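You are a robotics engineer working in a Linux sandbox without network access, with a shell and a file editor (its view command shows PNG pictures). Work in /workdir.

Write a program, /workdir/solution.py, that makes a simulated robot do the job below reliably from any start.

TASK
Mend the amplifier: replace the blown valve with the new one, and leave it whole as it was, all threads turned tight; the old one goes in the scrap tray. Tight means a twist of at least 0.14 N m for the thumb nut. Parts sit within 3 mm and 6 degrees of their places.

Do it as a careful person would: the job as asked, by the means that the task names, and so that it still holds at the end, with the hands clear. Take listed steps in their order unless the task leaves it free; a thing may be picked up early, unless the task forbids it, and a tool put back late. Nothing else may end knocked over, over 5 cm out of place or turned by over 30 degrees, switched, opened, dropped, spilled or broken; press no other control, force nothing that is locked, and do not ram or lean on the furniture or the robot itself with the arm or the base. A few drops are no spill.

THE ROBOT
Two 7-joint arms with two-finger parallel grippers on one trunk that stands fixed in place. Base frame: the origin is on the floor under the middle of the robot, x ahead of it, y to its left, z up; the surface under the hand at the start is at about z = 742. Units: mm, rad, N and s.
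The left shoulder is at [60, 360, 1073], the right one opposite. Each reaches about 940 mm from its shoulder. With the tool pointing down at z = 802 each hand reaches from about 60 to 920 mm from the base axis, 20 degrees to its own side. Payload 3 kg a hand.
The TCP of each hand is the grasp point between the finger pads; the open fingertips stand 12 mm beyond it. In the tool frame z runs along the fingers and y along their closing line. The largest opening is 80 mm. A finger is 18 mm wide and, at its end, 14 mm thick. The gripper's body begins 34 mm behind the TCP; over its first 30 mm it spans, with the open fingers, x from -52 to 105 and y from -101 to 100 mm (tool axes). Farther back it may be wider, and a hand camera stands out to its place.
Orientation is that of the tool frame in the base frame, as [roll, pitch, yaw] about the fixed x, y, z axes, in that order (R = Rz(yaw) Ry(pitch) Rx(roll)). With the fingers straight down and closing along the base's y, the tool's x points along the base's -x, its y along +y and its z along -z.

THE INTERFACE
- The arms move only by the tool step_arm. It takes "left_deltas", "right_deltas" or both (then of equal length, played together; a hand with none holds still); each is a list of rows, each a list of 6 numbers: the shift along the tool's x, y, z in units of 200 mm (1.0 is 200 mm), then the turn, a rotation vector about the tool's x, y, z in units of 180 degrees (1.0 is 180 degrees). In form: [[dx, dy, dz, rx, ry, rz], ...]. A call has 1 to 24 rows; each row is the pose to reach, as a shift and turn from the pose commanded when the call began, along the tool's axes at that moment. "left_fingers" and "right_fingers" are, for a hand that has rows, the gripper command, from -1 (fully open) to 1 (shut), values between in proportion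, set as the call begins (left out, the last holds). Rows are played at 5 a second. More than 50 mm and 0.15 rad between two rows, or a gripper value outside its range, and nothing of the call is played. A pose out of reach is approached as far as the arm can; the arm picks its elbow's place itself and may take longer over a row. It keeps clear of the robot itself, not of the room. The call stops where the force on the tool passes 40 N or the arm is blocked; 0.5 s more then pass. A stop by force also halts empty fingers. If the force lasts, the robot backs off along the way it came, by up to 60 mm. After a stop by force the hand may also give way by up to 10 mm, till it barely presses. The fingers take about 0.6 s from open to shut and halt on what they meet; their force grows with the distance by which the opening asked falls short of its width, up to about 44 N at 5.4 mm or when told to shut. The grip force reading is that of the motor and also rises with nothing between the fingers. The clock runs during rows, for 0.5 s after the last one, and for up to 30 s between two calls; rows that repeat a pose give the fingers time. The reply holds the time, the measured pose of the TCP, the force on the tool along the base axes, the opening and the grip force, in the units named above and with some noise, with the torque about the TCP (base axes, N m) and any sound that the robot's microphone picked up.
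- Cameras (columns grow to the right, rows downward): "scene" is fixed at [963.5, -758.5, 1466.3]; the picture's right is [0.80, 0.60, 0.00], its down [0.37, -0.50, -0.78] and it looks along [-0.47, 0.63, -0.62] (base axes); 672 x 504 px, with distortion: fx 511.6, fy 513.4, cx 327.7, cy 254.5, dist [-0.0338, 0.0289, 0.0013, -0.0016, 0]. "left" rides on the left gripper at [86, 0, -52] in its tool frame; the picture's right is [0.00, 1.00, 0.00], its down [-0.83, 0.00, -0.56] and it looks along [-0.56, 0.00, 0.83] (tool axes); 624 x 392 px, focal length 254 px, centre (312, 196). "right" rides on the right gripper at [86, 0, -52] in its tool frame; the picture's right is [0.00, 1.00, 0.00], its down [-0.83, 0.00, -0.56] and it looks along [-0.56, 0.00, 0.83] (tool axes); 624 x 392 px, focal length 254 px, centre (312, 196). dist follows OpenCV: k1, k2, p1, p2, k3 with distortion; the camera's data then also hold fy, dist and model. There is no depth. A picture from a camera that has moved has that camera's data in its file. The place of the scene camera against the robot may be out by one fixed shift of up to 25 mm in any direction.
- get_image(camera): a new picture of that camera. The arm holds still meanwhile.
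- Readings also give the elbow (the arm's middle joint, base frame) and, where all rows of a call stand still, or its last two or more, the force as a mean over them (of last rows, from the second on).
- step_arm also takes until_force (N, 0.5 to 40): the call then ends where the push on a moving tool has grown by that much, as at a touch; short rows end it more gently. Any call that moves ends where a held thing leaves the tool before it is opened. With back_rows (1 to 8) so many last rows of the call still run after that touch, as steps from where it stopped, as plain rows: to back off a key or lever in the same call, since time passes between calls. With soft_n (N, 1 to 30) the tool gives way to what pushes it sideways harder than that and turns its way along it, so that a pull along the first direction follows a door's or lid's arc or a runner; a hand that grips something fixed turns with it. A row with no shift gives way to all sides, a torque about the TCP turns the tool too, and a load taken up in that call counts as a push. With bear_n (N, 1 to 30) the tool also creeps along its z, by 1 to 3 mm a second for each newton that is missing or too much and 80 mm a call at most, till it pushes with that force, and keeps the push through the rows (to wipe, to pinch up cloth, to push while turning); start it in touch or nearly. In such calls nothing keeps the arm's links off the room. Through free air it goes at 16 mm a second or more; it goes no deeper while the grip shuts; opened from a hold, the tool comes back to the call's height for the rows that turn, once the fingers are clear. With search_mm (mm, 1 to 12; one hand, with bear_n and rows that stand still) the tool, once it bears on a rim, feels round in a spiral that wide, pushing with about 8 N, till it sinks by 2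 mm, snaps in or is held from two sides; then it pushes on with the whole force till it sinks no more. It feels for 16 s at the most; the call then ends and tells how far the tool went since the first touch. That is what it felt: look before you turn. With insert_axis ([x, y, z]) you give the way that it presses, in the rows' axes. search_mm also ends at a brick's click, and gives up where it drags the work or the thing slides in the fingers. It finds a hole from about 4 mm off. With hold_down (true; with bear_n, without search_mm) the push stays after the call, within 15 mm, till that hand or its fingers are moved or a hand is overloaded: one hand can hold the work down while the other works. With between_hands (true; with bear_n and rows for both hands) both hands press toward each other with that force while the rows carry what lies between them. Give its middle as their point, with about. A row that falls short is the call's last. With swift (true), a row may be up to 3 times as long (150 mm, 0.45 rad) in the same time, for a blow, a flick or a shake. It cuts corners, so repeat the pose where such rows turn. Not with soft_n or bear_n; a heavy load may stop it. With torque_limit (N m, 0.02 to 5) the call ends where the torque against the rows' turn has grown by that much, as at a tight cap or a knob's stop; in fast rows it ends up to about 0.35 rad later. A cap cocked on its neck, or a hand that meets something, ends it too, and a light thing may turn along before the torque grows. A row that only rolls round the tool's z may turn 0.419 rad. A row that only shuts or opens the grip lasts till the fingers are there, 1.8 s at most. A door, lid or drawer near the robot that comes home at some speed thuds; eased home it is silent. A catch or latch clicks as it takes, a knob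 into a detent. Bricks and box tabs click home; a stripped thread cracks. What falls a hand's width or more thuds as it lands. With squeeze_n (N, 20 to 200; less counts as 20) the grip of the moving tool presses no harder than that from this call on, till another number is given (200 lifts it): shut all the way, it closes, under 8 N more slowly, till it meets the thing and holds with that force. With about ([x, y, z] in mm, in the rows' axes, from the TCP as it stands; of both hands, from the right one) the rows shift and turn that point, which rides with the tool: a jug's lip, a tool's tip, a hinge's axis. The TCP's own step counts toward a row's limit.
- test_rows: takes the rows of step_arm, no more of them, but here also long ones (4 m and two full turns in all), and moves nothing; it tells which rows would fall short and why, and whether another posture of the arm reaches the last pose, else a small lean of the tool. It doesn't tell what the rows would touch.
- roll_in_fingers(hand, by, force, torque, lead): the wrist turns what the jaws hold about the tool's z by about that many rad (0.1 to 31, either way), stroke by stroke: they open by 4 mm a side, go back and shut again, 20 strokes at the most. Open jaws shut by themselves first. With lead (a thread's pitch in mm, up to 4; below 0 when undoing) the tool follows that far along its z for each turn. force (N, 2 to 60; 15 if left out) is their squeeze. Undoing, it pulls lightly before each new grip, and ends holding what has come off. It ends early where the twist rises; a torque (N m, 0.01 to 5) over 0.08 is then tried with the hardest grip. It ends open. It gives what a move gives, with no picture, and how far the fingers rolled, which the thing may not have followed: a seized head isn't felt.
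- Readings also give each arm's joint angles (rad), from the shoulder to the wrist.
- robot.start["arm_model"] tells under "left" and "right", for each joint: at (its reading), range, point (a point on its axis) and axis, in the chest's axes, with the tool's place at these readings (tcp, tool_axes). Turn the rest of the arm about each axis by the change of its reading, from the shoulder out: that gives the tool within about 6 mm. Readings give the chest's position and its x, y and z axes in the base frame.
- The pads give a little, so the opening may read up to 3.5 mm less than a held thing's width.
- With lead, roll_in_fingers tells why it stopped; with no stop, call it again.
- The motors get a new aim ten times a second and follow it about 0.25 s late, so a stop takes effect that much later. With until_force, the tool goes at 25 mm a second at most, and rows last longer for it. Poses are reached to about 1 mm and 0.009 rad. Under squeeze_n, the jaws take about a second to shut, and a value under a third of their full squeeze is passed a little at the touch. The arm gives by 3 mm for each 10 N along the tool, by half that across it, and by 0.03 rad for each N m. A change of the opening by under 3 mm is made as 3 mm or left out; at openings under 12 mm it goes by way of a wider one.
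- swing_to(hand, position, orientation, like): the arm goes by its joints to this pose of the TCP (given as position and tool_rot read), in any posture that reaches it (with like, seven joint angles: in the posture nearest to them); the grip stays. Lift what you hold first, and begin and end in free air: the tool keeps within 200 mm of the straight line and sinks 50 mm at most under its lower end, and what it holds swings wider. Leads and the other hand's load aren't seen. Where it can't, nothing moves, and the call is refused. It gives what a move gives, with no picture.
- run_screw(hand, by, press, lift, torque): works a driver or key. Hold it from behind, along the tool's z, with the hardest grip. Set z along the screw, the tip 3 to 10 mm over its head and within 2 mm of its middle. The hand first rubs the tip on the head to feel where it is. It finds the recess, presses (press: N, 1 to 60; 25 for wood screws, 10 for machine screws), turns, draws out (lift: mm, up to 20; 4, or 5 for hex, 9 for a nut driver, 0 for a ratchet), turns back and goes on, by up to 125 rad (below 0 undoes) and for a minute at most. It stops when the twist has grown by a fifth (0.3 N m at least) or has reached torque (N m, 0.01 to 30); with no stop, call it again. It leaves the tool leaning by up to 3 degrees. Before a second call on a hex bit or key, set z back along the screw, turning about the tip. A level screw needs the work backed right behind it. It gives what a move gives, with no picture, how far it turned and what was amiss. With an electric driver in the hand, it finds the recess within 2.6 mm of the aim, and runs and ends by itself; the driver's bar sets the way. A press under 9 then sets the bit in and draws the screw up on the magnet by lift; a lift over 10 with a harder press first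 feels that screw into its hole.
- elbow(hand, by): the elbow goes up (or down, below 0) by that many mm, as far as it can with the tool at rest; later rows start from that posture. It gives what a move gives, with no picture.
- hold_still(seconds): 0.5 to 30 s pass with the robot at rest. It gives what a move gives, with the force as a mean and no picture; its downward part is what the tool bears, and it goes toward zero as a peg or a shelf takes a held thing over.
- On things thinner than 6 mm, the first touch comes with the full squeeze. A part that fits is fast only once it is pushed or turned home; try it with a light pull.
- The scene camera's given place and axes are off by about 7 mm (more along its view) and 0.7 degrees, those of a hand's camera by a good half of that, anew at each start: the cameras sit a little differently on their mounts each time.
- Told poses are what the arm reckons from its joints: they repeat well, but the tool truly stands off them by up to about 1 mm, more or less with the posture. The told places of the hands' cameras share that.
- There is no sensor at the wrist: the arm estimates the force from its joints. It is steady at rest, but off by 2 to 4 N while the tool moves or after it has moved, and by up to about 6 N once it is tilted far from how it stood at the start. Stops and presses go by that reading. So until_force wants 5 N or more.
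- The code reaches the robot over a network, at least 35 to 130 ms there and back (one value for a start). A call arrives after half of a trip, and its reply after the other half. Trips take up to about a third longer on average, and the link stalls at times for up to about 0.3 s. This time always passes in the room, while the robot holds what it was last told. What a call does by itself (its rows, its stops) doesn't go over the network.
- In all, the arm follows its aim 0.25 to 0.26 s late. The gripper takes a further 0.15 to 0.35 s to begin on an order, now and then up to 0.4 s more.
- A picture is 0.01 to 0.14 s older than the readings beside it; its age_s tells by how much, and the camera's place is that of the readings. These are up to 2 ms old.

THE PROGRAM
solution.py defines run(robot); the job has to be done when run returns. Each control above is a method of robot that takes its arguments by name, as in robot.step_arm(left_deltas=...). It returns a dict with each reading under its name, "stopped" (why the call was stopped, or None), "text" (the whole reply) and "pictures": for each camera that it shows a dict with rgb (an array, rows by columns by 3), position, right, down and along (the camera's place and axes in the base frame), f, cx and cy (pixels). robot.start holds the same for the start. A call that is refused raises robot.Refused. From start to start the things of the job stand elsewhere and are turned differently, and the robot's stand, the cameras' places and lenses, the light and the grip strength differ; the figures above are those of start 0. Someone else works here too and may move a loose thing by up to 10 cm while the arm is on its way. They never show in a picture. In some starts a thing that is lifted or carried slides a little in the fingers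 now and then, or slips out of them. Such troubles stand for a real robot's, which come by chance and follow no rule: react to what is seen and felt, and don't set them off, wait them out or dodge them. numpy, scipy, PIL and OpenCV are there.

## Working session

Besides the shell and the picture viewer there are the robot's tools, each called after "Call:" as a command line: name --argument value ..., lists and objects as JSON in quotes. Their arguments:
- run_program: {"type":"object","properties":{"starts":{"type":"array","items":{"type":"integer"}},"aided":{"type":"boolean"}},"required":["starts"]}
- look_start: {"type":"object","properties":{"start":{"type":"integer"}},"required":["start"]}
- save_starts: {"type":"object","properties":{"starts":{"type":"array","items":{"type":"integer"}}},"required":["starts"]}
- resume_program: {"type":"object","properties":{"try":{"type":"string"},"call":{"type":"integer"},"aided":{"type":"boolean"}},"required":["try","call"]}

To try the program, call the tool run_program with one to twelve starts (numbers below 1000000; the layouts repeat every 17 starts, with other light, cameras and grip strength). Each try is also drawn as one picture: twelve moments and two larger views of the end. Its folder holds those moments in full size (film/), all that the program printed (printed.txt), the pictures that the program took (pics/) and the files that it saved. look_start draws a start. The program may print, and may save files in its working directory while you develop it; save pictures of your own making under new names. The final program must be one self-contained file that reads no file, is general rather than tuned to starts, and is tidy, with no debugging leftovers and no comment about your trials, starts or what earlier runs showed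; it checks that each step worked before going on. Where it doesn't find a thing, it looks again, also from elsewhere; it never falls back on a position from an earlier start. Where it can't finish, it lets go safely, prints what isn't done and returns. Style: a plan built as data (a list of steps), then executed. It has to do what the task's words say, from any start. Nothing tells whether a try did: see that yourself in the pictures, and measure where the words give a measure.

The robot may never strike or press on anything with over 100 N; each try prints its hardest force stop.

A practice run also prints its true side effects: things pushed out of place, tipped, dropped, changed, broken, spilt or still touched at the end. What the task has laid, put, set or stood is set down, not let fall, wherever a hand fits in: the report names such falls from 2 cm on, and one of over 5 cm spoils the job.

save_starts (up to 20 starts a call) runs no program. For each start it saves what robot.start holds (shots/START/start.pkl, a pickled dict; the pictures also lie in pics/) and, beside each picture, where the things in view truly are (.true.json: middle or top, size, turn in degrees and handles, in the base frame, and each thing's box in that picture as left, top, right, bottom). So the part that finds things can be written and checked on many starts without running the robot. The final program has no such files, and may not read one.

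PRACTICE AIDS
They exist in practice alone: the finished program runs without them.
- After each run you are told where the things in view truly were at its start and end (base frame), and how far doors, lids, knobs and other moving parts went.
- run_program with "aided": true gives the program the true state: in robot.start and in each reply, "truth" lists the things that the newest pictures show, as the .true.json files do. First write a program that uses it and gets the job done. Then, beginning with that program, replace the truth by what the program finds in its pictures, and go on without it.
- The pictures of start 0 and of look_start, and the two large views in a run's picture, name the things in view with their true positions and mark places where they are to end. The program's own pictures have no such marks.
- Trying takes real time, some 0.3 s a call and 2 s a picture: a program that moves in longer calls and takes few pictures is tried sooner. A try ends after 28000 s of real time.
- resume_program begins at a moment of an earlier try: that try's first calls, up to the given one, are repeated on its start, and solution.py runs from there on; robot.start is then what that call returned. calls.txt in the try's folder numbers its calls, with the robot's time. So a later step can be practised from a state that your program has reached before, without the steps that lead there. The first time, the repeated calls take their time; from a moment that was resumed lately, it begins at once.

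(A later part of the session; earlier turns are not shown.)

Call:
run_program --starts '[3,11,5,16,0,8,14,15,10,7,4,12]' --aided true

```text
start 3: the program ran to its end; ended at 1161 s after 774 calls; force stops 0; side effects: none; picture: runs/026_start3/film.png
truly, at the start (base frame, mm): valve amplifier middle [793.0, 145.0, 817.0], turned -116.0 degrees; valve cage middle [777.0, 95.0, 856.0], turned -116.0 degrees; new valve middle [416.0, -618.0, 762.0], turned -40.0 degrees; thumb nut middle [804.0, 151.0, 893.0], turned -116.0 degrees; thumb nut middle [751.0, 39.0, 893.0], turned -116.0 degrees; blown valve middle [777.0, 95.0, 842.0], turned -116.0 degrees; scrap tray top [461.0, -254.0, 754.0], turned -2.0 degrees; scrap tray middle [461.0, -254.0, 762.0], turned -2.0 degrees; leaflet middle [799.0, -380.0, 873.0], turned -90.0 degrees; plywood job board middle [422.0, -378.0, 754.0], turned -90.0 degrees; finger guard middle [566.0, 228.0, 755.0], turned -90.0 degrees; guard rest middle [567.0, 230.0, 747.0], turned -90.0 degrees; polish bottle middle [370.0, -80.0, 792.0], turned -90.0 degrees; pickup ring middle [447.0, 221.0, 744.0], turned -90.0 degrees; pickup ring middle [447.0, 297.0, 744.0], turned -90.0 degrees; tailpiece middle [457.0, 155.0, 747.0], turned -90.0 degrees
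truly, at the end (base frame, mm): valve amplifier middle [794.0, 144.0, 817.0], turned -115.0 degrees; valve cage middle [778.0, 94.0, 856.0], turned -116.0 degrees; new valve middle [778.0, 94.0, 842.0], turned -115.0 degrees; thumb nut middle [604.0, 117.0, 746.0], turned -167.0 degrees; thumb nut middle [879.0, -1.0, 746.0], turned 151.0 degrees; blown valve middle [463.0, -258.0, 769.0], turned -85.0 degrees; scrap tray top [461.0, -254.0, 754.0], turned -2.0 degrees; plywood job board middle [422.0, -378.0, 754.0], turned -90.0 degrees; pickup ring middle [447.0, 297.0, 744.0], turned -90.0 degrees; scrap tray middle [461.0, -254.0, 762.0], turned -2.0 degrees; covered pickup middle [335.0, 221.0, 753.0], turned -90.0 degrees; pickup ring middle [447.0, 221.0, 744.0], turned -90.0 degrees
Trouble while I tried to start the near thumb nut: the thumb nut slipped out of the left hand.
Trouble while I tried to screw the near thumb nut tight: the fingers missed the thumb nut.
Trouble while I tried to screw the near thumb nut tight: the fingers missed the thumb nut.
Trouble while I tried to screw the near thumb nut tight: the fingers missed the thumb nut.
Trouble while I tried to screw the near thumb nut tight: the fingers missed the thumb nut.
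Trouble while I tried to screw the near thumb nut tight: the fingers missed the thumb nut.
Trouble while I tried to screw the near thumb nut tight: the fingers missed the thumb nut.
Stopped. Not done: screw the near thumb nut tight; start the far thumb nut; screw the far thumb nut tight; take the hand

start 11: the program ran to its end; ended at 1559 s after 983 calls; force stops 0; side effects: none; picture: runs/026_start11/film.png
truly, at the start (base frame, mm): valve amplifier middle [718.0, -27.0, 817.0], turned -104.0 degrees; valve cage middle [713.0, -79.0, 856.0], turned -104.0 degrees; new valve middle [474.0, -418.0, 765.0], turned 144.0 degrees; thumb nut middle [727.0, -19.0, 893.0], turned -104.0 degrees; thumb nut middle [698.0, -140.0, 893.0], turned -104.0 degrees; blown valve middle [713.0, -79.0, 842.0], turned -104.0 degrees; scrap tray top [378.0, -432.0, 754.0], turned -105.0 degrees; scrap tray middle [378.0, -432.0, 762.0], turned -105.0 degrees; polish bottle middle [370.0, -180.0, 792.0], turned -90.0 degrees; fret oil bottle middle [301.0, -180.0, 783.0], turned -90.0 degrees; plywood job board middle [422.0, -476.0, 754.0], turned -95.0 degrees; pick tin middle [378.0, -105.0, 770.0], turned -90.0 degrees; wax jar middle [301.0, -105.0, 765.0], turned -90.0 degrees; orange duster middle [520.0, -118.0, 762.0], its own corners [[569.0, -86.0, 741.0], [595.0, -158.0, 743.0], [475.0, -88.0, 771.0], [455.0, -45.0, 741.0]], 20% lying open
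truly, at the end (base frame, mm): valve amplifier middle [718.0, -28.0, 817.0], turned -104.0 degrees; valve cage middle [714.0, -79.0, 856.0], turned -104.0 degrees; new valve middle [713.0, -80.0, 842.0], turned -104.0 degrees; thumb nut middle [727.0, -20.0, 893.0], turned 101.0 degrees; thumb nut middle [698.0, -140.0, 893.0], turned 20.0 degrees; blown valve middle [383.0, -434.0, 770.0], turned 156.0 degrees; scrap tray top [378.0, -432.0, 754.0], turned -105.0 degrees; scrap tray middle [378.0, -432.0, 762.0], turned -105.0 degrees; plywood job board middle [422.0, -476.0, 754.0], turned -95.0 degrees; polish bottle middle [370.0, -180.0, 792.0], turned -90.0 degrees; fret oil bottle middle [301.0, -180.0, 783.0], turned -90.0 degrees
Trouble while I tried to put the far thumb nut aside: the thumb nut slipped out of the right hand.
Trouble while I tried to put the near thumb nut aside: the thumb nut slipped out of the right hand.
The amplifier is mended.

start 5: the program ran to its end; ended at 1304 s after 828 calls; force stops 0; side effects: none; picture: runs/026_start5/film.png
truly, at the start (base frame, mm): valve amplifier middle [747.0, 50.0, 817.0], turned -111.0 degrees; valve cage middle [735.0, -1.0, 856.0], turned -111.0 degrees; new valve middle [627.0, -413.0, 758.0], turned -179.0 degrees; thumb nut middle [758.0, 57.0, 893.0], turned -111.0 degrees; thumb nut middle [712.0, -58.0, 893.0], turned -111.0 degrees; blown valve middle [735.0, -1.0, 842.0], turned -111.0 degrees; scrap tray top [376.0, -387.0, 754.0], turned 40.0 degrees; plywood job board middle [455.0, -382.0, 754.0], turned -99.0 degrees; scrap tray middle [376.0, -387.0, 762.0], turned 40.0 degrees; tailpiece middle [457.0, 155.0, 747.0], turned -90.0 degrees; polish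 bottle middle [370.0, -80.0, 792.0], turned -90.0 degrees; finger guard middle [566.0, 229.0, 755.0], turned -90.0 degrees; leaflet middle [799.0, -380.0, 873.0], turned -90.0 degrees; pickup ring middle [447.0, 221.0, 744.0], turned -90.0 degrees; guard rest middle [567.0, 230.0, 747.0], turned -90.0 degrees; orange duster middle [520.0, -18.0, 762.0], its own corners [[569.0, 14.0, 741.0], [595.0, -58.0, 743.0], [475.0, 12.0, 771.0], [455.0, 55.0, 741.0]], 20% lying open
truly, at the end (base frame, mm): valve amplifier middle [744.0, 51.0, 817.0], turned -112.0 degrees; valve cage middle [730.0, -1.0, 856.0], turned -112.0 degrees; new valve middle [732.0, 0.0, 843.0], turned -113.0 degrees; thumb nut middle [755.0, 57.0, 893.0], turned -95.0 degrees; thumb nut middle [708.0, -57.0, 893.0], turned -96.0 degrees; blown valve middle [380.0, -390.0, 769.0], turned -44.0 degrees; scrap tray top [376.0, -387.0, 754.0], turned 40.0 degrees; scrap tray middle [376.0, -387.0, 762.0], turned 40.0 degrees; plywood job board middle [455.0, -382.0, 754.0], turned -99.0 degrees; pickup ring middle [447.0, 297.0, 744.0], turned -90.0 degrees; covered pickup middle [335.0, 221.0, 753.0], turned -90.0 degrees; pickup ring middle [447.0, 221.0, 744.0], turned -90.0 degrees
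Trouble while I tried to unscrew the near thumb nut: I have lost sight of the amplifier.
The amplifier is mended.

start 16: the program ran to its end; ended at 1445 s after 865 calls; force stops 0; side effects: none; picture: runs/026_start16/film.png
truly, at the start (base frame, mm): valve amplifier middle [815.0, 308.0, 817.0], turned -44.0 degrees; valve cage middle [858.0, 277.0, 856.0], turned -44.0 degrees; new valve middle [438.0, -82.0, 765.0], turned -119.0 degrees; thumb nut middle [813.0, 320.0, 893.0], turned -44.0 degrees; thumb nut middle [902.0, 235.0, 893.0], turned -44.0 degrees; blown valve middle [858.0, 277.0, 842.0], turned -44.0 degrees; scrap tray top [412.0, -253.0, 754.0], turned 83.0 degrees; leaflet middle [849.0, -230.0, 873.0], turned -90.0 degrees; pickup ring middle [497.0, 447.0, 744.0], turned -90.0 degrees; finger guard middle [616.0, 379.0, 755.0], turned -90.0 degrees; pickup ring middle [497.0, 371.0, 744.0], turned -90.0 degrees; guard rest middle [617.0, 380.0, 747.0], turned -90.0 degrees; plywood job board middle [486.0, -235.0, 754.0], turned -84.0 degrees
truly, at the end (base frame, mm): valve amplifier middle [815.0, 308.0, 817.0], turned -44.0 degrees; valve cage middle [857.0, 276.0, 856.0], turned -45.0 degrees; new valve middle [857.0, 277.0, 843.0], turned -44.0 degrees; thumb nut middle [812.0, 320.0, 893.0], turned -31.0 degrees; thumb nut middle [901.0, 233.0, 893.0], turned 67.0 degrees; blown valve middle [406.0, -250.0, 769.0], turned 164.0 degrees; scrap tray top [412.0, -253.0, 754.0], turned 83.0 degrees; covered pickup middle [385.0, 371.0, 753.0], turned -90.0 degrees; pickup ring middle [497.0, 447.0, 744.0], turned -90.0 degrees; pickup ring middle [497.0, 371.0, 744.0], turned -90.0 degrees; bridge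 middle [385.0, 310.0, 746.0], turned -90.0 degrees; maple caddy middle [485.0, -608.0, 753.0], turned -90.0 degrees; scrap tray middle [412.0, -253.0, 762.0], turned 83.0 degrees; tailpiece middle [507.0, 305.0, 747.0], turned -90.0 degrees; finger guard middle [616.0, 379.0, 755.0], turned -90.0 degrees; plywood job board middle [486.0, -235.0, 754.0], turned -84.0 degrees
The amplifier is mended.

start 0: the program ran to its end; ended at 1312 s after 760 calls; force stops 0; side effects: none; picture: runs/026_start0/film.png
truly, at the start (base frame, mm): valve amplifier middle [765.0, 165.0, 817.0], turned -59.0 degrees; valve cage middle [798.0, 124.0, 856.0], turned -59.0 degrees; new valve middle [465.0, -335.0, 765.0], turned -154.0 degrees; thumb nut middle [766.0, 177.0, 893.0], turned -59.0 degrees; thumb nut middle [830.0, 71.0, 893.0], turned -59.0 degrees; blown valve middle [798.0, 124.0, 842.0], turned -59.0 degrees; scrap tray top [523.0, -465.0, 754.0], turned 107.0 degrees; finger guard middle [566.0, 229.0, 755.0], turned -90.0 degrees; plywood job board middle [469.0, -378.0, 754.0], turned -94.0 degrees; guard rest middle [567.0, 230.0, 747.0], turned -90.0 degrees; polish bottle middle [370.0, -80.0, 792.0], turned -90.0 degrees; tailpiece middle [457.0, 155.0, 747.0], turned -90.0 degrees; scrap tray middle [523.0, -465.0, 762.0], turned 107.0 degrees; pickup ring middle [447.0, 221.0, 744.0], turned -90.0 degrees; pickup ring middle [447.0, 297.0, 744.0], turned -90.0 degrees; leaflet middle [799.0, -380.0, 873.0], turned -90.0 degrees
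truly, at the end (base frame, mm): valve amplifier middle [765.0, 164.0, 817.0], turned -59.0 degrees; valve cage middle [797.0, 123.0, 856.0], turned -59.0 degrees; new valve middle [797.0, 123.0, 842.0], turned -59.0 degrees; thumb nut middle [766.0, 176.0, 893.0], turned -15.0 degrees; thumb nut middle [830.0, 70.0, 893.0], turned -44.0 degrees; blown valve middle [527.0, -463.0, 769.0], turned 19.0 degrees; scrap tray top [523.0, -465.0, 754.0], turned 107.0 degrees; scrap tray middle [523.0, -465.0, 762.0], turned 107.0 degrees; plywood job board middle [469.0, -378.0, 754.0], turned -94.0 degrees; pickup ring middle [447.0, 297.0, 744.0], turned -90.0 degrees; covered pickup middle [335.0, 221.0, 753.0], turned -90.0 degrees; pickup ring middle [447.0, 221.0, 744.0], turned -90.0 degrees
The amplifier is mended.

start 8: the program ran to its end; ended at 1440 s after 826 calls; force stops 0; side effects: none; picture: runs/026_start8/film.png
truly, at the start (base frame, mm): valve amplifier middle [779.0, 173.0, 817.0], turned -63.0 degrees; valve cage middle [809.0, 130.0, 856.0], turned -63.0 degrees; new valve middle [489.0, -305.0, 765.0], turned -145.0 degrees; thumb nut middle [781.0, 185.0, 893.0], turned -63.0 degrees; thumb nut middle [838.0, 75.0, 893.0], turned -63.0 degrees; blown valve middle [809.0, 130.0, 842.0], turned -63.0 degrees; scrap tray top [574.0, -144.0, 751.0], turned -95.0 degrees; leaflet middle [799.0, -280.0, 873.0], turned -90.0 degrees; finger guard middle [566.0, 328.0, 755.0], turned -90.0 degrees; guard rest middle [567.0, 330.0, 747.0], turned -90.0 degrees; scrap tray middle [575.0, -144.0, 759.0], turned -95.0 degrees; pickup ring middle [447.0, 321.0, 744.0], turned -90.0 degrees; tailpiece middle [457.0, 255.0,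 747.0], turned -90.0 degrees; pickup ring middle [447.0, 397.0, 744.0], turned -90.0 degrees; plywood job board middle [433.0, -284.0, 754.0], turned -93.0 degrees; orange duster middle [520.0, 82.0, 762.0], its own corners [[569.0, 114.0, 741.0], [595.0, 42.0, 743.0], [475.0, 112.0, 771.0], [455.0, 155.0, 741.0]], 20% lying open
truly, at the end (base frame, mm): valve amplifier middle [779.0, 172.0, 817.0], turned -64.0 degrees; valve cage middle [808.0, 127.0, 856.0], turned -64.0 degrees; new valve middle [807.0, 128.0, 842.0], turned -64.0 degrees; thumb nut middle [780.0, 184.0, 893.0], turned -54.0 degrees; thumb nut middle [835.0, 73.0, 893.0], turned -26.0 degrees; blown valve middle [600.0, -146.0, 763.0], turned -6.0 degrees; scrap tray top [574.0, -144.0, 751.0], turned -95.0 degrees; pickup ring middle [447.0, 397.0, 744.0], turned -90.0 degrees; covered pickup middle [335.0, 321.0, 753.0], turned -90.0 degrees; pickup ring middle [447.0, 321.0, 744.0], turned -90.0 degrees; plywood job board middle [433.0, -284.0, 754.0], turned -93.0 degrees; maple caddy middle [435.0, -658.0, 753.0], turned -90.0 degrees; bridge middle [335.0, 260.0, 746.0], turned -90.0 degrees; finger guard middle [566.0, 328.0, 755.0], turned -90.0 degrees; tailpiece middle [457.0, 255.0, 747.0], turned -90.0 degrees; guard rest middle [567.0, 330.0, 747.0], turned -90.0 degrees
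Trouble while I tried to fit the new valve: the new valve slipped out of the right hand.
The amplifier is mended.

start 14: the program ran to its end; ended at 1385 s after 857 calls; force stops 0; side effects: none; picture: runs/026_start14/film.png
truly, at the start (base frame, mm): valve amplifier middle [747.0, -21.0, 817.0], turned -94.0 degrees; valve cage middle [750.0, -73.0, 856.0], turned -94.0 degrees; new valve middle [371.0, -578.0, 765.0], turned -114.0 degrees; thumb nut middle [755.0, -11.0, 893.0], turned -94.0 degrees; thumb nut middle [746.0, -135.0, 893.0], turned -94.0 degrees; blown valve middle [750.0, -73.0, 842.0], turned -94.0 degrees; scrap tray top [542.0, -398.0, 754.0], turned 39.0 degrees; polish bottle middle [420.0, -230.0, 792.0], turned -90.0 degrees; fret oil bottle middle [351.0, -230.0, 783.0], turned -90.0 degrees; pick tin middle [428.0, -155.0, 770.0], turned -90.0 degrees; finger guard middle [616.0, 78.0, 755.0], turned -90.0 degrees; wax jar middle [351.0, -155.0, 765.0], turned -90.0 degrees; guard rest middle [617.0, 80.0, 747.0], turned -90.0 degrees; pickup ring middle [497.0, 71.0, 744.0], turned -90.0 degrees; orange duster middle [570.0, -168.0, 762.0], its own corners [[619.0, -136.0, 741.0], [645.0, -208.0, 743.0], [525.0, -138.0, 771.0], [505.0, -95.0, 741.0]], 20% lying open; pickup ring middle [497.0, 147.0, 744.0], turned -90.0 degrees
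truly, at the end (base frame, mm): valve amplifier middle [748.0, -21.0, 817.0], turned -94.0 degrees; valve cage middle [752.0, -73.0, 856.0], turned -94.0 degrees; new valve middle [751.0, -73.0, 842.0], turned -95.0 degrees; thumb nut middle [755.0, -12.0, 893.0], turned 172.0 degrees; thumb nut middle [746.0, -135.0, 893.0], turned -19.0 degrees; blown valve middle [540.0, -395.0, 769.0], turned -42.0 degrees; scrap tray top [542.0, -398.0, 754.0], turned 39.0 degrees; plywood job board middle [451.0, -526.0, 754.0], turned -90.0 degrees; scrap tray middle [542.0, -398.0, 762.0], turned 39.0 degrees; polish bottle middle [420.0, -230.0, 792.0], turned -90.0 degrees; fret oil bottle middle [351.0, -230.0, 783.0], turned -90.0 degrees
Trouble while I tried to start the far thumb nut: the thumb nut slipped out of the right hand.
The amplifier is mended.

start 15: the program ran to its end; ended at 1174 s after 738 calls; force stops 0; side effects: none; picture: runs/026_start15/film.png
truly, at the start (base frame, mm): valve amplifier middle [722.0, 250.0, 817.0], turned -87.0 degrees; valve cage middle [732.0, 199.0, 856.0], turned -87.0 degrees; new valve middle [457.0, -120.0, 765.0], turned -53.0 degrees; thumb nut middle [728.0, 261.0, 893.0], turned -87.0 degrees; thumb nut middle [736.0, 137.0, 893.0], turned -87.0 degrees; blown valve middle [732.0, 199.0, 842.0], turned -87.0 degrees; scrap tray top [513.0, -221.0, 754.0], turned -175.0 degrees; leaflet middle [799.0, -180.0, 873.0], turned -90.0 degrees; tailpiece middle [457.0, 355.0, 747.0], turned -90.0 degrees; pick tin middle [378.0, 195.0, 770.0], turned -90.0 degrees; bridge middle [335.0, 360.0, 746.0], turned -90.0 degrees; covered pickup middle [335.0, 421.0, 753.0], turned -90.0 degrees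; pickup ring middle [447.0, 421.0, 744.0], turned -90.0 degrees; scrap tray middle [513.0, -221.0, 762.0], turned -175.0 degrees; wax jar middle [301.0, 195.0, 765.0], turned -90.0 degrees; polish bottle middle [370.0, 120.0, 792.0], turned -90.0 degrees
truly, at the end (base frame, mm): valve amplifier middle [720.0, 250.0, 817.0], turned -87.0 degrees; valve cage middle [730.0, 198.0, 856.0], turned -87.0 degrees; new valve middle [730.0, 198.0, 842.0], turned -86.0 degrees; thumb nut middle [727.0, 260.0, 893.0], turned -81.0 degrees; thumb nut middle [733.0, 136.0, 893.0], turned -88.0 degrees; blown valve middle [514.0, -226.0, 769.0], turned -77.0 degrees; scrap tray top [513.0, -221.0, 754.0], turned -175.0 degrees; covered pickup middle [335.0, 421.0, 753.0], turned -90.0 degrees; pickup ring middle [447.0, 497.0, 744.0], turned -90.0 degrees; pickup ring middle [447.0, 421.0, 744.0], turned -90.0 degrees; maple caddy middle [435.0, -558.0, 753.0], turned -90.0 degrees; bridge middle [335.0, 360.0, 746.0], turned -90.0 degrees; tailpiece middle [457.0, 355.0, 747.0], turned -90.0 degrees; finger guard middle [566.0, 418.0, 755.0], turned -91.0 degrees; guard rest middle [567.0, 430.0, 747.0], turned -90.0 degrees; pick tin middle [378.0, 195.0, 770.0], turned -90.0 degrees
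The amplifier is mended.

start 10: the program ran to its end; ended at 1133 s after 719 calls; force stops 0; side effects: none; picture: runs/026_start10/film.png
truly, at the start (base frame, mm): valve amplifier middle [740.0, 276.0, 817.0], turned -67.0 degrees; valve cage middle [766.0, 231.0, 856.0], turned -67.0 degrees; new valve middle [398.0, -292.0, 765.0], turned 57.0 degrees; thumb nut middle [742.0, 288.0, 893.0], turned -67.0 degrees; thumb nut middle [790.0, 174.0, 893.0], turned -67.0 degrees; blown valve middle [766.0, 231.0, 842.0], turned -67.0 degrees; scrap tray top [359.0, -142.0, 754.0], turned -136.0 degrees; scrap tray middle [359.0, -142.0, 762.0], turned -136.0 degrees; polish bottle middle [370.0, 120.0, 792.0], turned -90.0 degrees; pick tin middle [378.0, 195.0, 770.0], turned -90.0 degrees; plywood job board middle [428.0, -168.0, 754.0], turned -87.0 degrees; tailpiece middle [457.0, 355.0, 747.0], turned -90.0 degrees; fret oil bottle middle [301.0, 120.0, 783.0], turned -90.0 degrees; orange duster middle [520.0, 182.0, 762.0], its own corners [[569.0, 214.0, 741.0], [595.0, 142.0, 743.0], [475.0, 212.0, 771.0], [455.0, 255.0, 741.0]], 20% lying open; wax jar middle [301.0, 195.0, 765.0], turned -90.0 degrees; bridge middle [335.0, 360.0, 746.0], turned -90.0 degrees
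truly, at the end (base frame, mm): valve amplifier middle [739.0, 275.0, 817.0], turned -68.0 degrees; valve cage middle [766.0, 230.0, 856.0], turned -68.0 degrees; new valve middle [765.0, 230.0, 842.0], turned -66.0 degrees; thumb nut middle [742.0, 287.0, 893.0], turned -42.0 degrees; thumb nut middle [789.0, 173.0, 893.0], turned -12.0 degrees; blown valve middle [360.0, -138.0, 770.0], turned 117.0 degrees; scrap tray top [359.0, -142.0, 754.0], turned -136.0 degrees; covered pickup middle [335.0, 421.0, 753.0], turned -90.0 degrees; pickup ring middle [447.0, 497.0, 744.0], turned -90.0 degrees; pickup ring middle [447.0, 421.0, 744.0], turned -90.0 degrees; maple caddy middle [435.0, -558.0, 753.0], turned -90.0 degrees; bridge middle [335.0, 360.0, 746.0], turned -90.0 degrees; tailpiece middle [457.0, 355.0, 747.0], turned -90.0 degrees; finger guard middle [566.0, 428.0, 755.0], turned -90.0 degrees; guard rest middle [567.0, 430.0, 747.0], turned -90.0 degrees; pick tin middle [378.0, 195.0, 770.0], turned -90.0 degrees
The amplifier is mended.

start 7: the program ran to its end; ended at 1333 s after 810 calls; force stops 0; side effects: none; picture: runs/026_start7/film.png
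truly, at the start (base frame, mm): valve amplifier middle [786.0, -107.0, 817.0], turned -107.0 degrees; valve cage middle [778.0, -159.0, 856.0], turned -107.0 degrees; new valve middle [373.0, -698.0, 765.0], turned 114.0 degrees; thumb nut middle [796.0, -99.0, 893.0], turned -107.0 degrees; thumb nut middle [760.0, -218.0, 893.0], turned -107.0 degrees; blown valve middle [778.0, -159.0, 842.0], turned -107.0 degrees; scrap tray top [485.0, -553.0, 754.0], turned 176.0 degrees; tailpiece middle [457.0, -45.0, 747.0], turned -90.0 degrees; finger guard middle [566.0, 29.0, 755.0], turned -90.0 degrees; pickup ring middle [447.0, 21.0, 744.0], turned -90.0 degrees; guard rest middle [567.0, 30.0, 747.0], turned -90.0 degrees; pickup ring middle [447.0, 97.0, 744.0], turned -90.0 degrees; covered pickup middle [335.0, 21.0, 753.0], turned -90.0 degrees; bridge middle [335.0, -40.0, 746.0], turned -90.0 degrees; pick tin middle [378.0, -205.0, 770.0], turned -90.0 degrees; orange duster middle [520.0, -218.0, 762.0], its own corners [[569.0, -186.0, 741.0], [595.0, -258.0, 743.0], [475.0, -188.0, 771.0], [455.0, -145.0, 741.0]], 20% lying open
truly, at the end (base frame, mm): valve amplifier middle [786.0, -107.0, 817.0], turned -107.0 degrees; valve cage middle [778.0, -159.0, 856.0], turned -107.0 degrees; new valve middle [778.0, -159.0, 842.0], turned -107.0 degrees; thumb nut middle [796.0, -100.0, 893.0], turned -23.0 degrees; thumb nut middle [760.0, -218.0, 893.0], turned 14.0 degrees; blown valve middle [487.0, -549.0, 769.0], turned -86.0 degrees; scrap tray top [485.0, -553.0, 754.0], turned 176.0 degrees; polish bottle middle [370.0, -280.0, 792.0], turned -90.0 degrees; scrap tray middle [485.0, -553.0, 762.0], turned 176.0 degrees; plywood job board middle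 [413.0, -590.0, 754.0], turned -92.0 degrees; fret oil bottle middle [301.0, -280.0, 783.0], turned -90.0 degrees; pick tin middle [378.0, -205.0, 770.0], turned -90.0 degrees; wax jar middle [301.0, -205.0, 765.0], turned -90.0 degrees; orange duster middle [520.0, -218.0, 762.0], its own corners [[569.0, -186.0, 741.0], [595.0, -258.0, 743.0], [475.0, -188.0, 771.0], [455.0, -145.0, 741.0]], 20% lying open
The amplifier is mended.

start 4: the program ran to its end; ended at 1319 s after 757 calls; force stops 0; side effects: none; picture: runs/026_start4/film.png
truly, at the start (base frame, mm): valve amplifier middle [785.0, 164.0, 817.0], turned -80.0 degrees; valve cage middle [801.0, 114.0, 856.0], turned -80.0 degrees; new valve middle [432.0, -194.0, 765.0], turned 53.0 degrees; thumb nut middle [790.0, 175.0, 893.0], turned -80.0 degrees; thumb nut middle [812.0, 53.0, 893.0], turned -80.0 degrees; blown valve middle [801.0, 114.0, 842.0], turned -80.0 degrees; scrap tray top [498.0, -317.0, 754.0], turned -147.0 degrees; finger guard middle [566.0, 329.0, 755.0], turned -90.0 degrees; guard rest middle [567.0, 330.0, 747.0], turned -90.0 degrees; pickup ring middle [447.0, 321.0, 744.0], turned -90.0 degrees; tailpiece middle [457.0, 255.0, 747.0], turned -90.0 degrees; pickup ring middle [447.0, 397.0, 744.0], turned -90.0 degrees; orange duster middle [520.0, 82.0, 762.0], its own corners [[569.0, 114.0, 741.0], [595.0, 42.0, 743.0], [475.0, 112.0, 771.0], [455.0, 155.0, 741.0]], 20% lying open; covered pickup middle [335.0, 321.0, 753.0], turned -90.0 degrees; scrap tray middle [498.0, -317.0, 762.0], turned -147.0 degrees; leaflet middle [799.0, -280.0, 873.0], turned -90.0 degrees
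truly, at the end (base frame, mm): valve amplifier middle [782.0, 163.0, 817.0], turned -81.0 degrees; valve cage middle [798.0, 112.0, 856.0], turned -81.0 degrees; new valve middle [795.0, 112.0, 842.0], turned -80.0 degrees; thumb nut middle [787.0, 174.0, 893.0], turned -58.0 degrees; thumb nut middle [806.0, 51.0, 893.0], turned -71.0 degrees; blown valve middle [497.0, -312.0, 769.0], turned 118.0 degrees; scrap tray top [499.0, -317.0, 754.0], turned -147.0 degrees; pickup ring middle [447.0, 397.0, 744.0], turned -90.0 degrees; covered pickup middle [335.0, 321.0, 753.0], turned -90.0 degrees; pickup ring middle [447.0, 321.0, 744.0], turned -90.0 degrees; scrap tray middle [499.0, -317.0, 762.0], turned -147.0 degrees; plywood job board middle [406.0, -289.0, 754.0], turned -86.0 degrees; maple caddy middle [435.0, -658.0, 753.0], turned -90.0 degrees; bridge middle [335.0, 260.0, 746.0], turned -90.0 degrees; finger guard middle [566.0, 329.0, 755.0], turned -90.0 degrees; tailpiece middle [457.0, 255.0, 747.0], turned -90.0 degrees
The amplifier is mended.

start 12: the program ran to its end; ended at 1256 s after 793 calls; force stops 0; side effects: none; picture: runs/026_start12/film.png
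truly, at the start (base frame, mm): valve amplifier middle [716.0, -4.0, 817.0], turned -87.0 degrees; valve cage middle [725.0, -55.0, 856.0], turned -87.0 degrees; new valve middle [362.0, -706.0, 765.0], turned -126.0 degrees; thumb nut middle [722.0, 7.0, 893.0], turned -87.0 degrees; thumb nut middle [728.0, -117.0, 893.0], turned -87.0 degrees; blown valve middle [725.0, -55.0, 842.0], turned -87.0 degrees; scrap tray top [571.0, -536.0, 753.0], turned 14.0 degrees; plywood job board middle [451.0, -489.0, 754.0], turned -88.0 degrees; scrap tray middle [572.0, -536.0, 761.0], turned 14.0 degrees; finger guard middle [566.0, 128.0, 755.0], turned -90.0 degrees; leaflet middle [799.0, -480.0, 873.0], turned -90.0 degrees; guard rest middle [567.0, 130.0, 747.0], turned -90.0 degrees
truly, at the end (base frame, mm): valve amplifier middle [716.0, -4.0, 817.0], turned -87.0 degrees; valve cage middle [725.0, -55.0, 856.0], turned -87.0 degrees; new valve middle [726.0, -55.0, 842.0], turned -87.0 degrees; thumb nut middle [722.0, 7.0, 893.0], turned -80.0 degrees; thumb nut middle [728.0, -117.0, 893.0], turned -55.0 degrees; blown valve middle [583.0, -558.0, 767.0], turned 106.0 degrees; scrap tray top [571.0, -536.0, 753.0], turned 14.0 degrees; plywood job board middle [451.0, -489.0, 754.0], turned -88.0 degrees; scrap tray middle [572.0, -536.0, 761.0], turned 14.0 degrees; polish bottle middle [370.0, -180.0, 792.0], turned -90.0 degrees; fret oil bottle middle [301.0, -180.0, 783.0], turned -90.0 degrees
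The amplifier is mended.
```

```bash
cd /workdir; ls runs | tail -30; wc -l src/*.py
```

```text
019_start9
020_start3
021_start19
021_start8
022_start11
022_start3
023_start11
023_start16
023_start3
023_start5
024_start11
024_start16
024_start3
024_start5
025_start11
025_start16
025_start3
025_start5
026_start0
026_start10
026_start11
026_start12
026_start14
026_start15
026_start16
026_start3
026_start4
026_start5
026_start7
026_start8
  131 src/a_base.py
  511 src/b_see.py
  225 src/c_arm.py
  154 src/d_grips.py
   83 src/dbg.py
   28 src/dbg_watch.py
  291 src/e_work.py
  435 src/f_job.py
 1858 total
```

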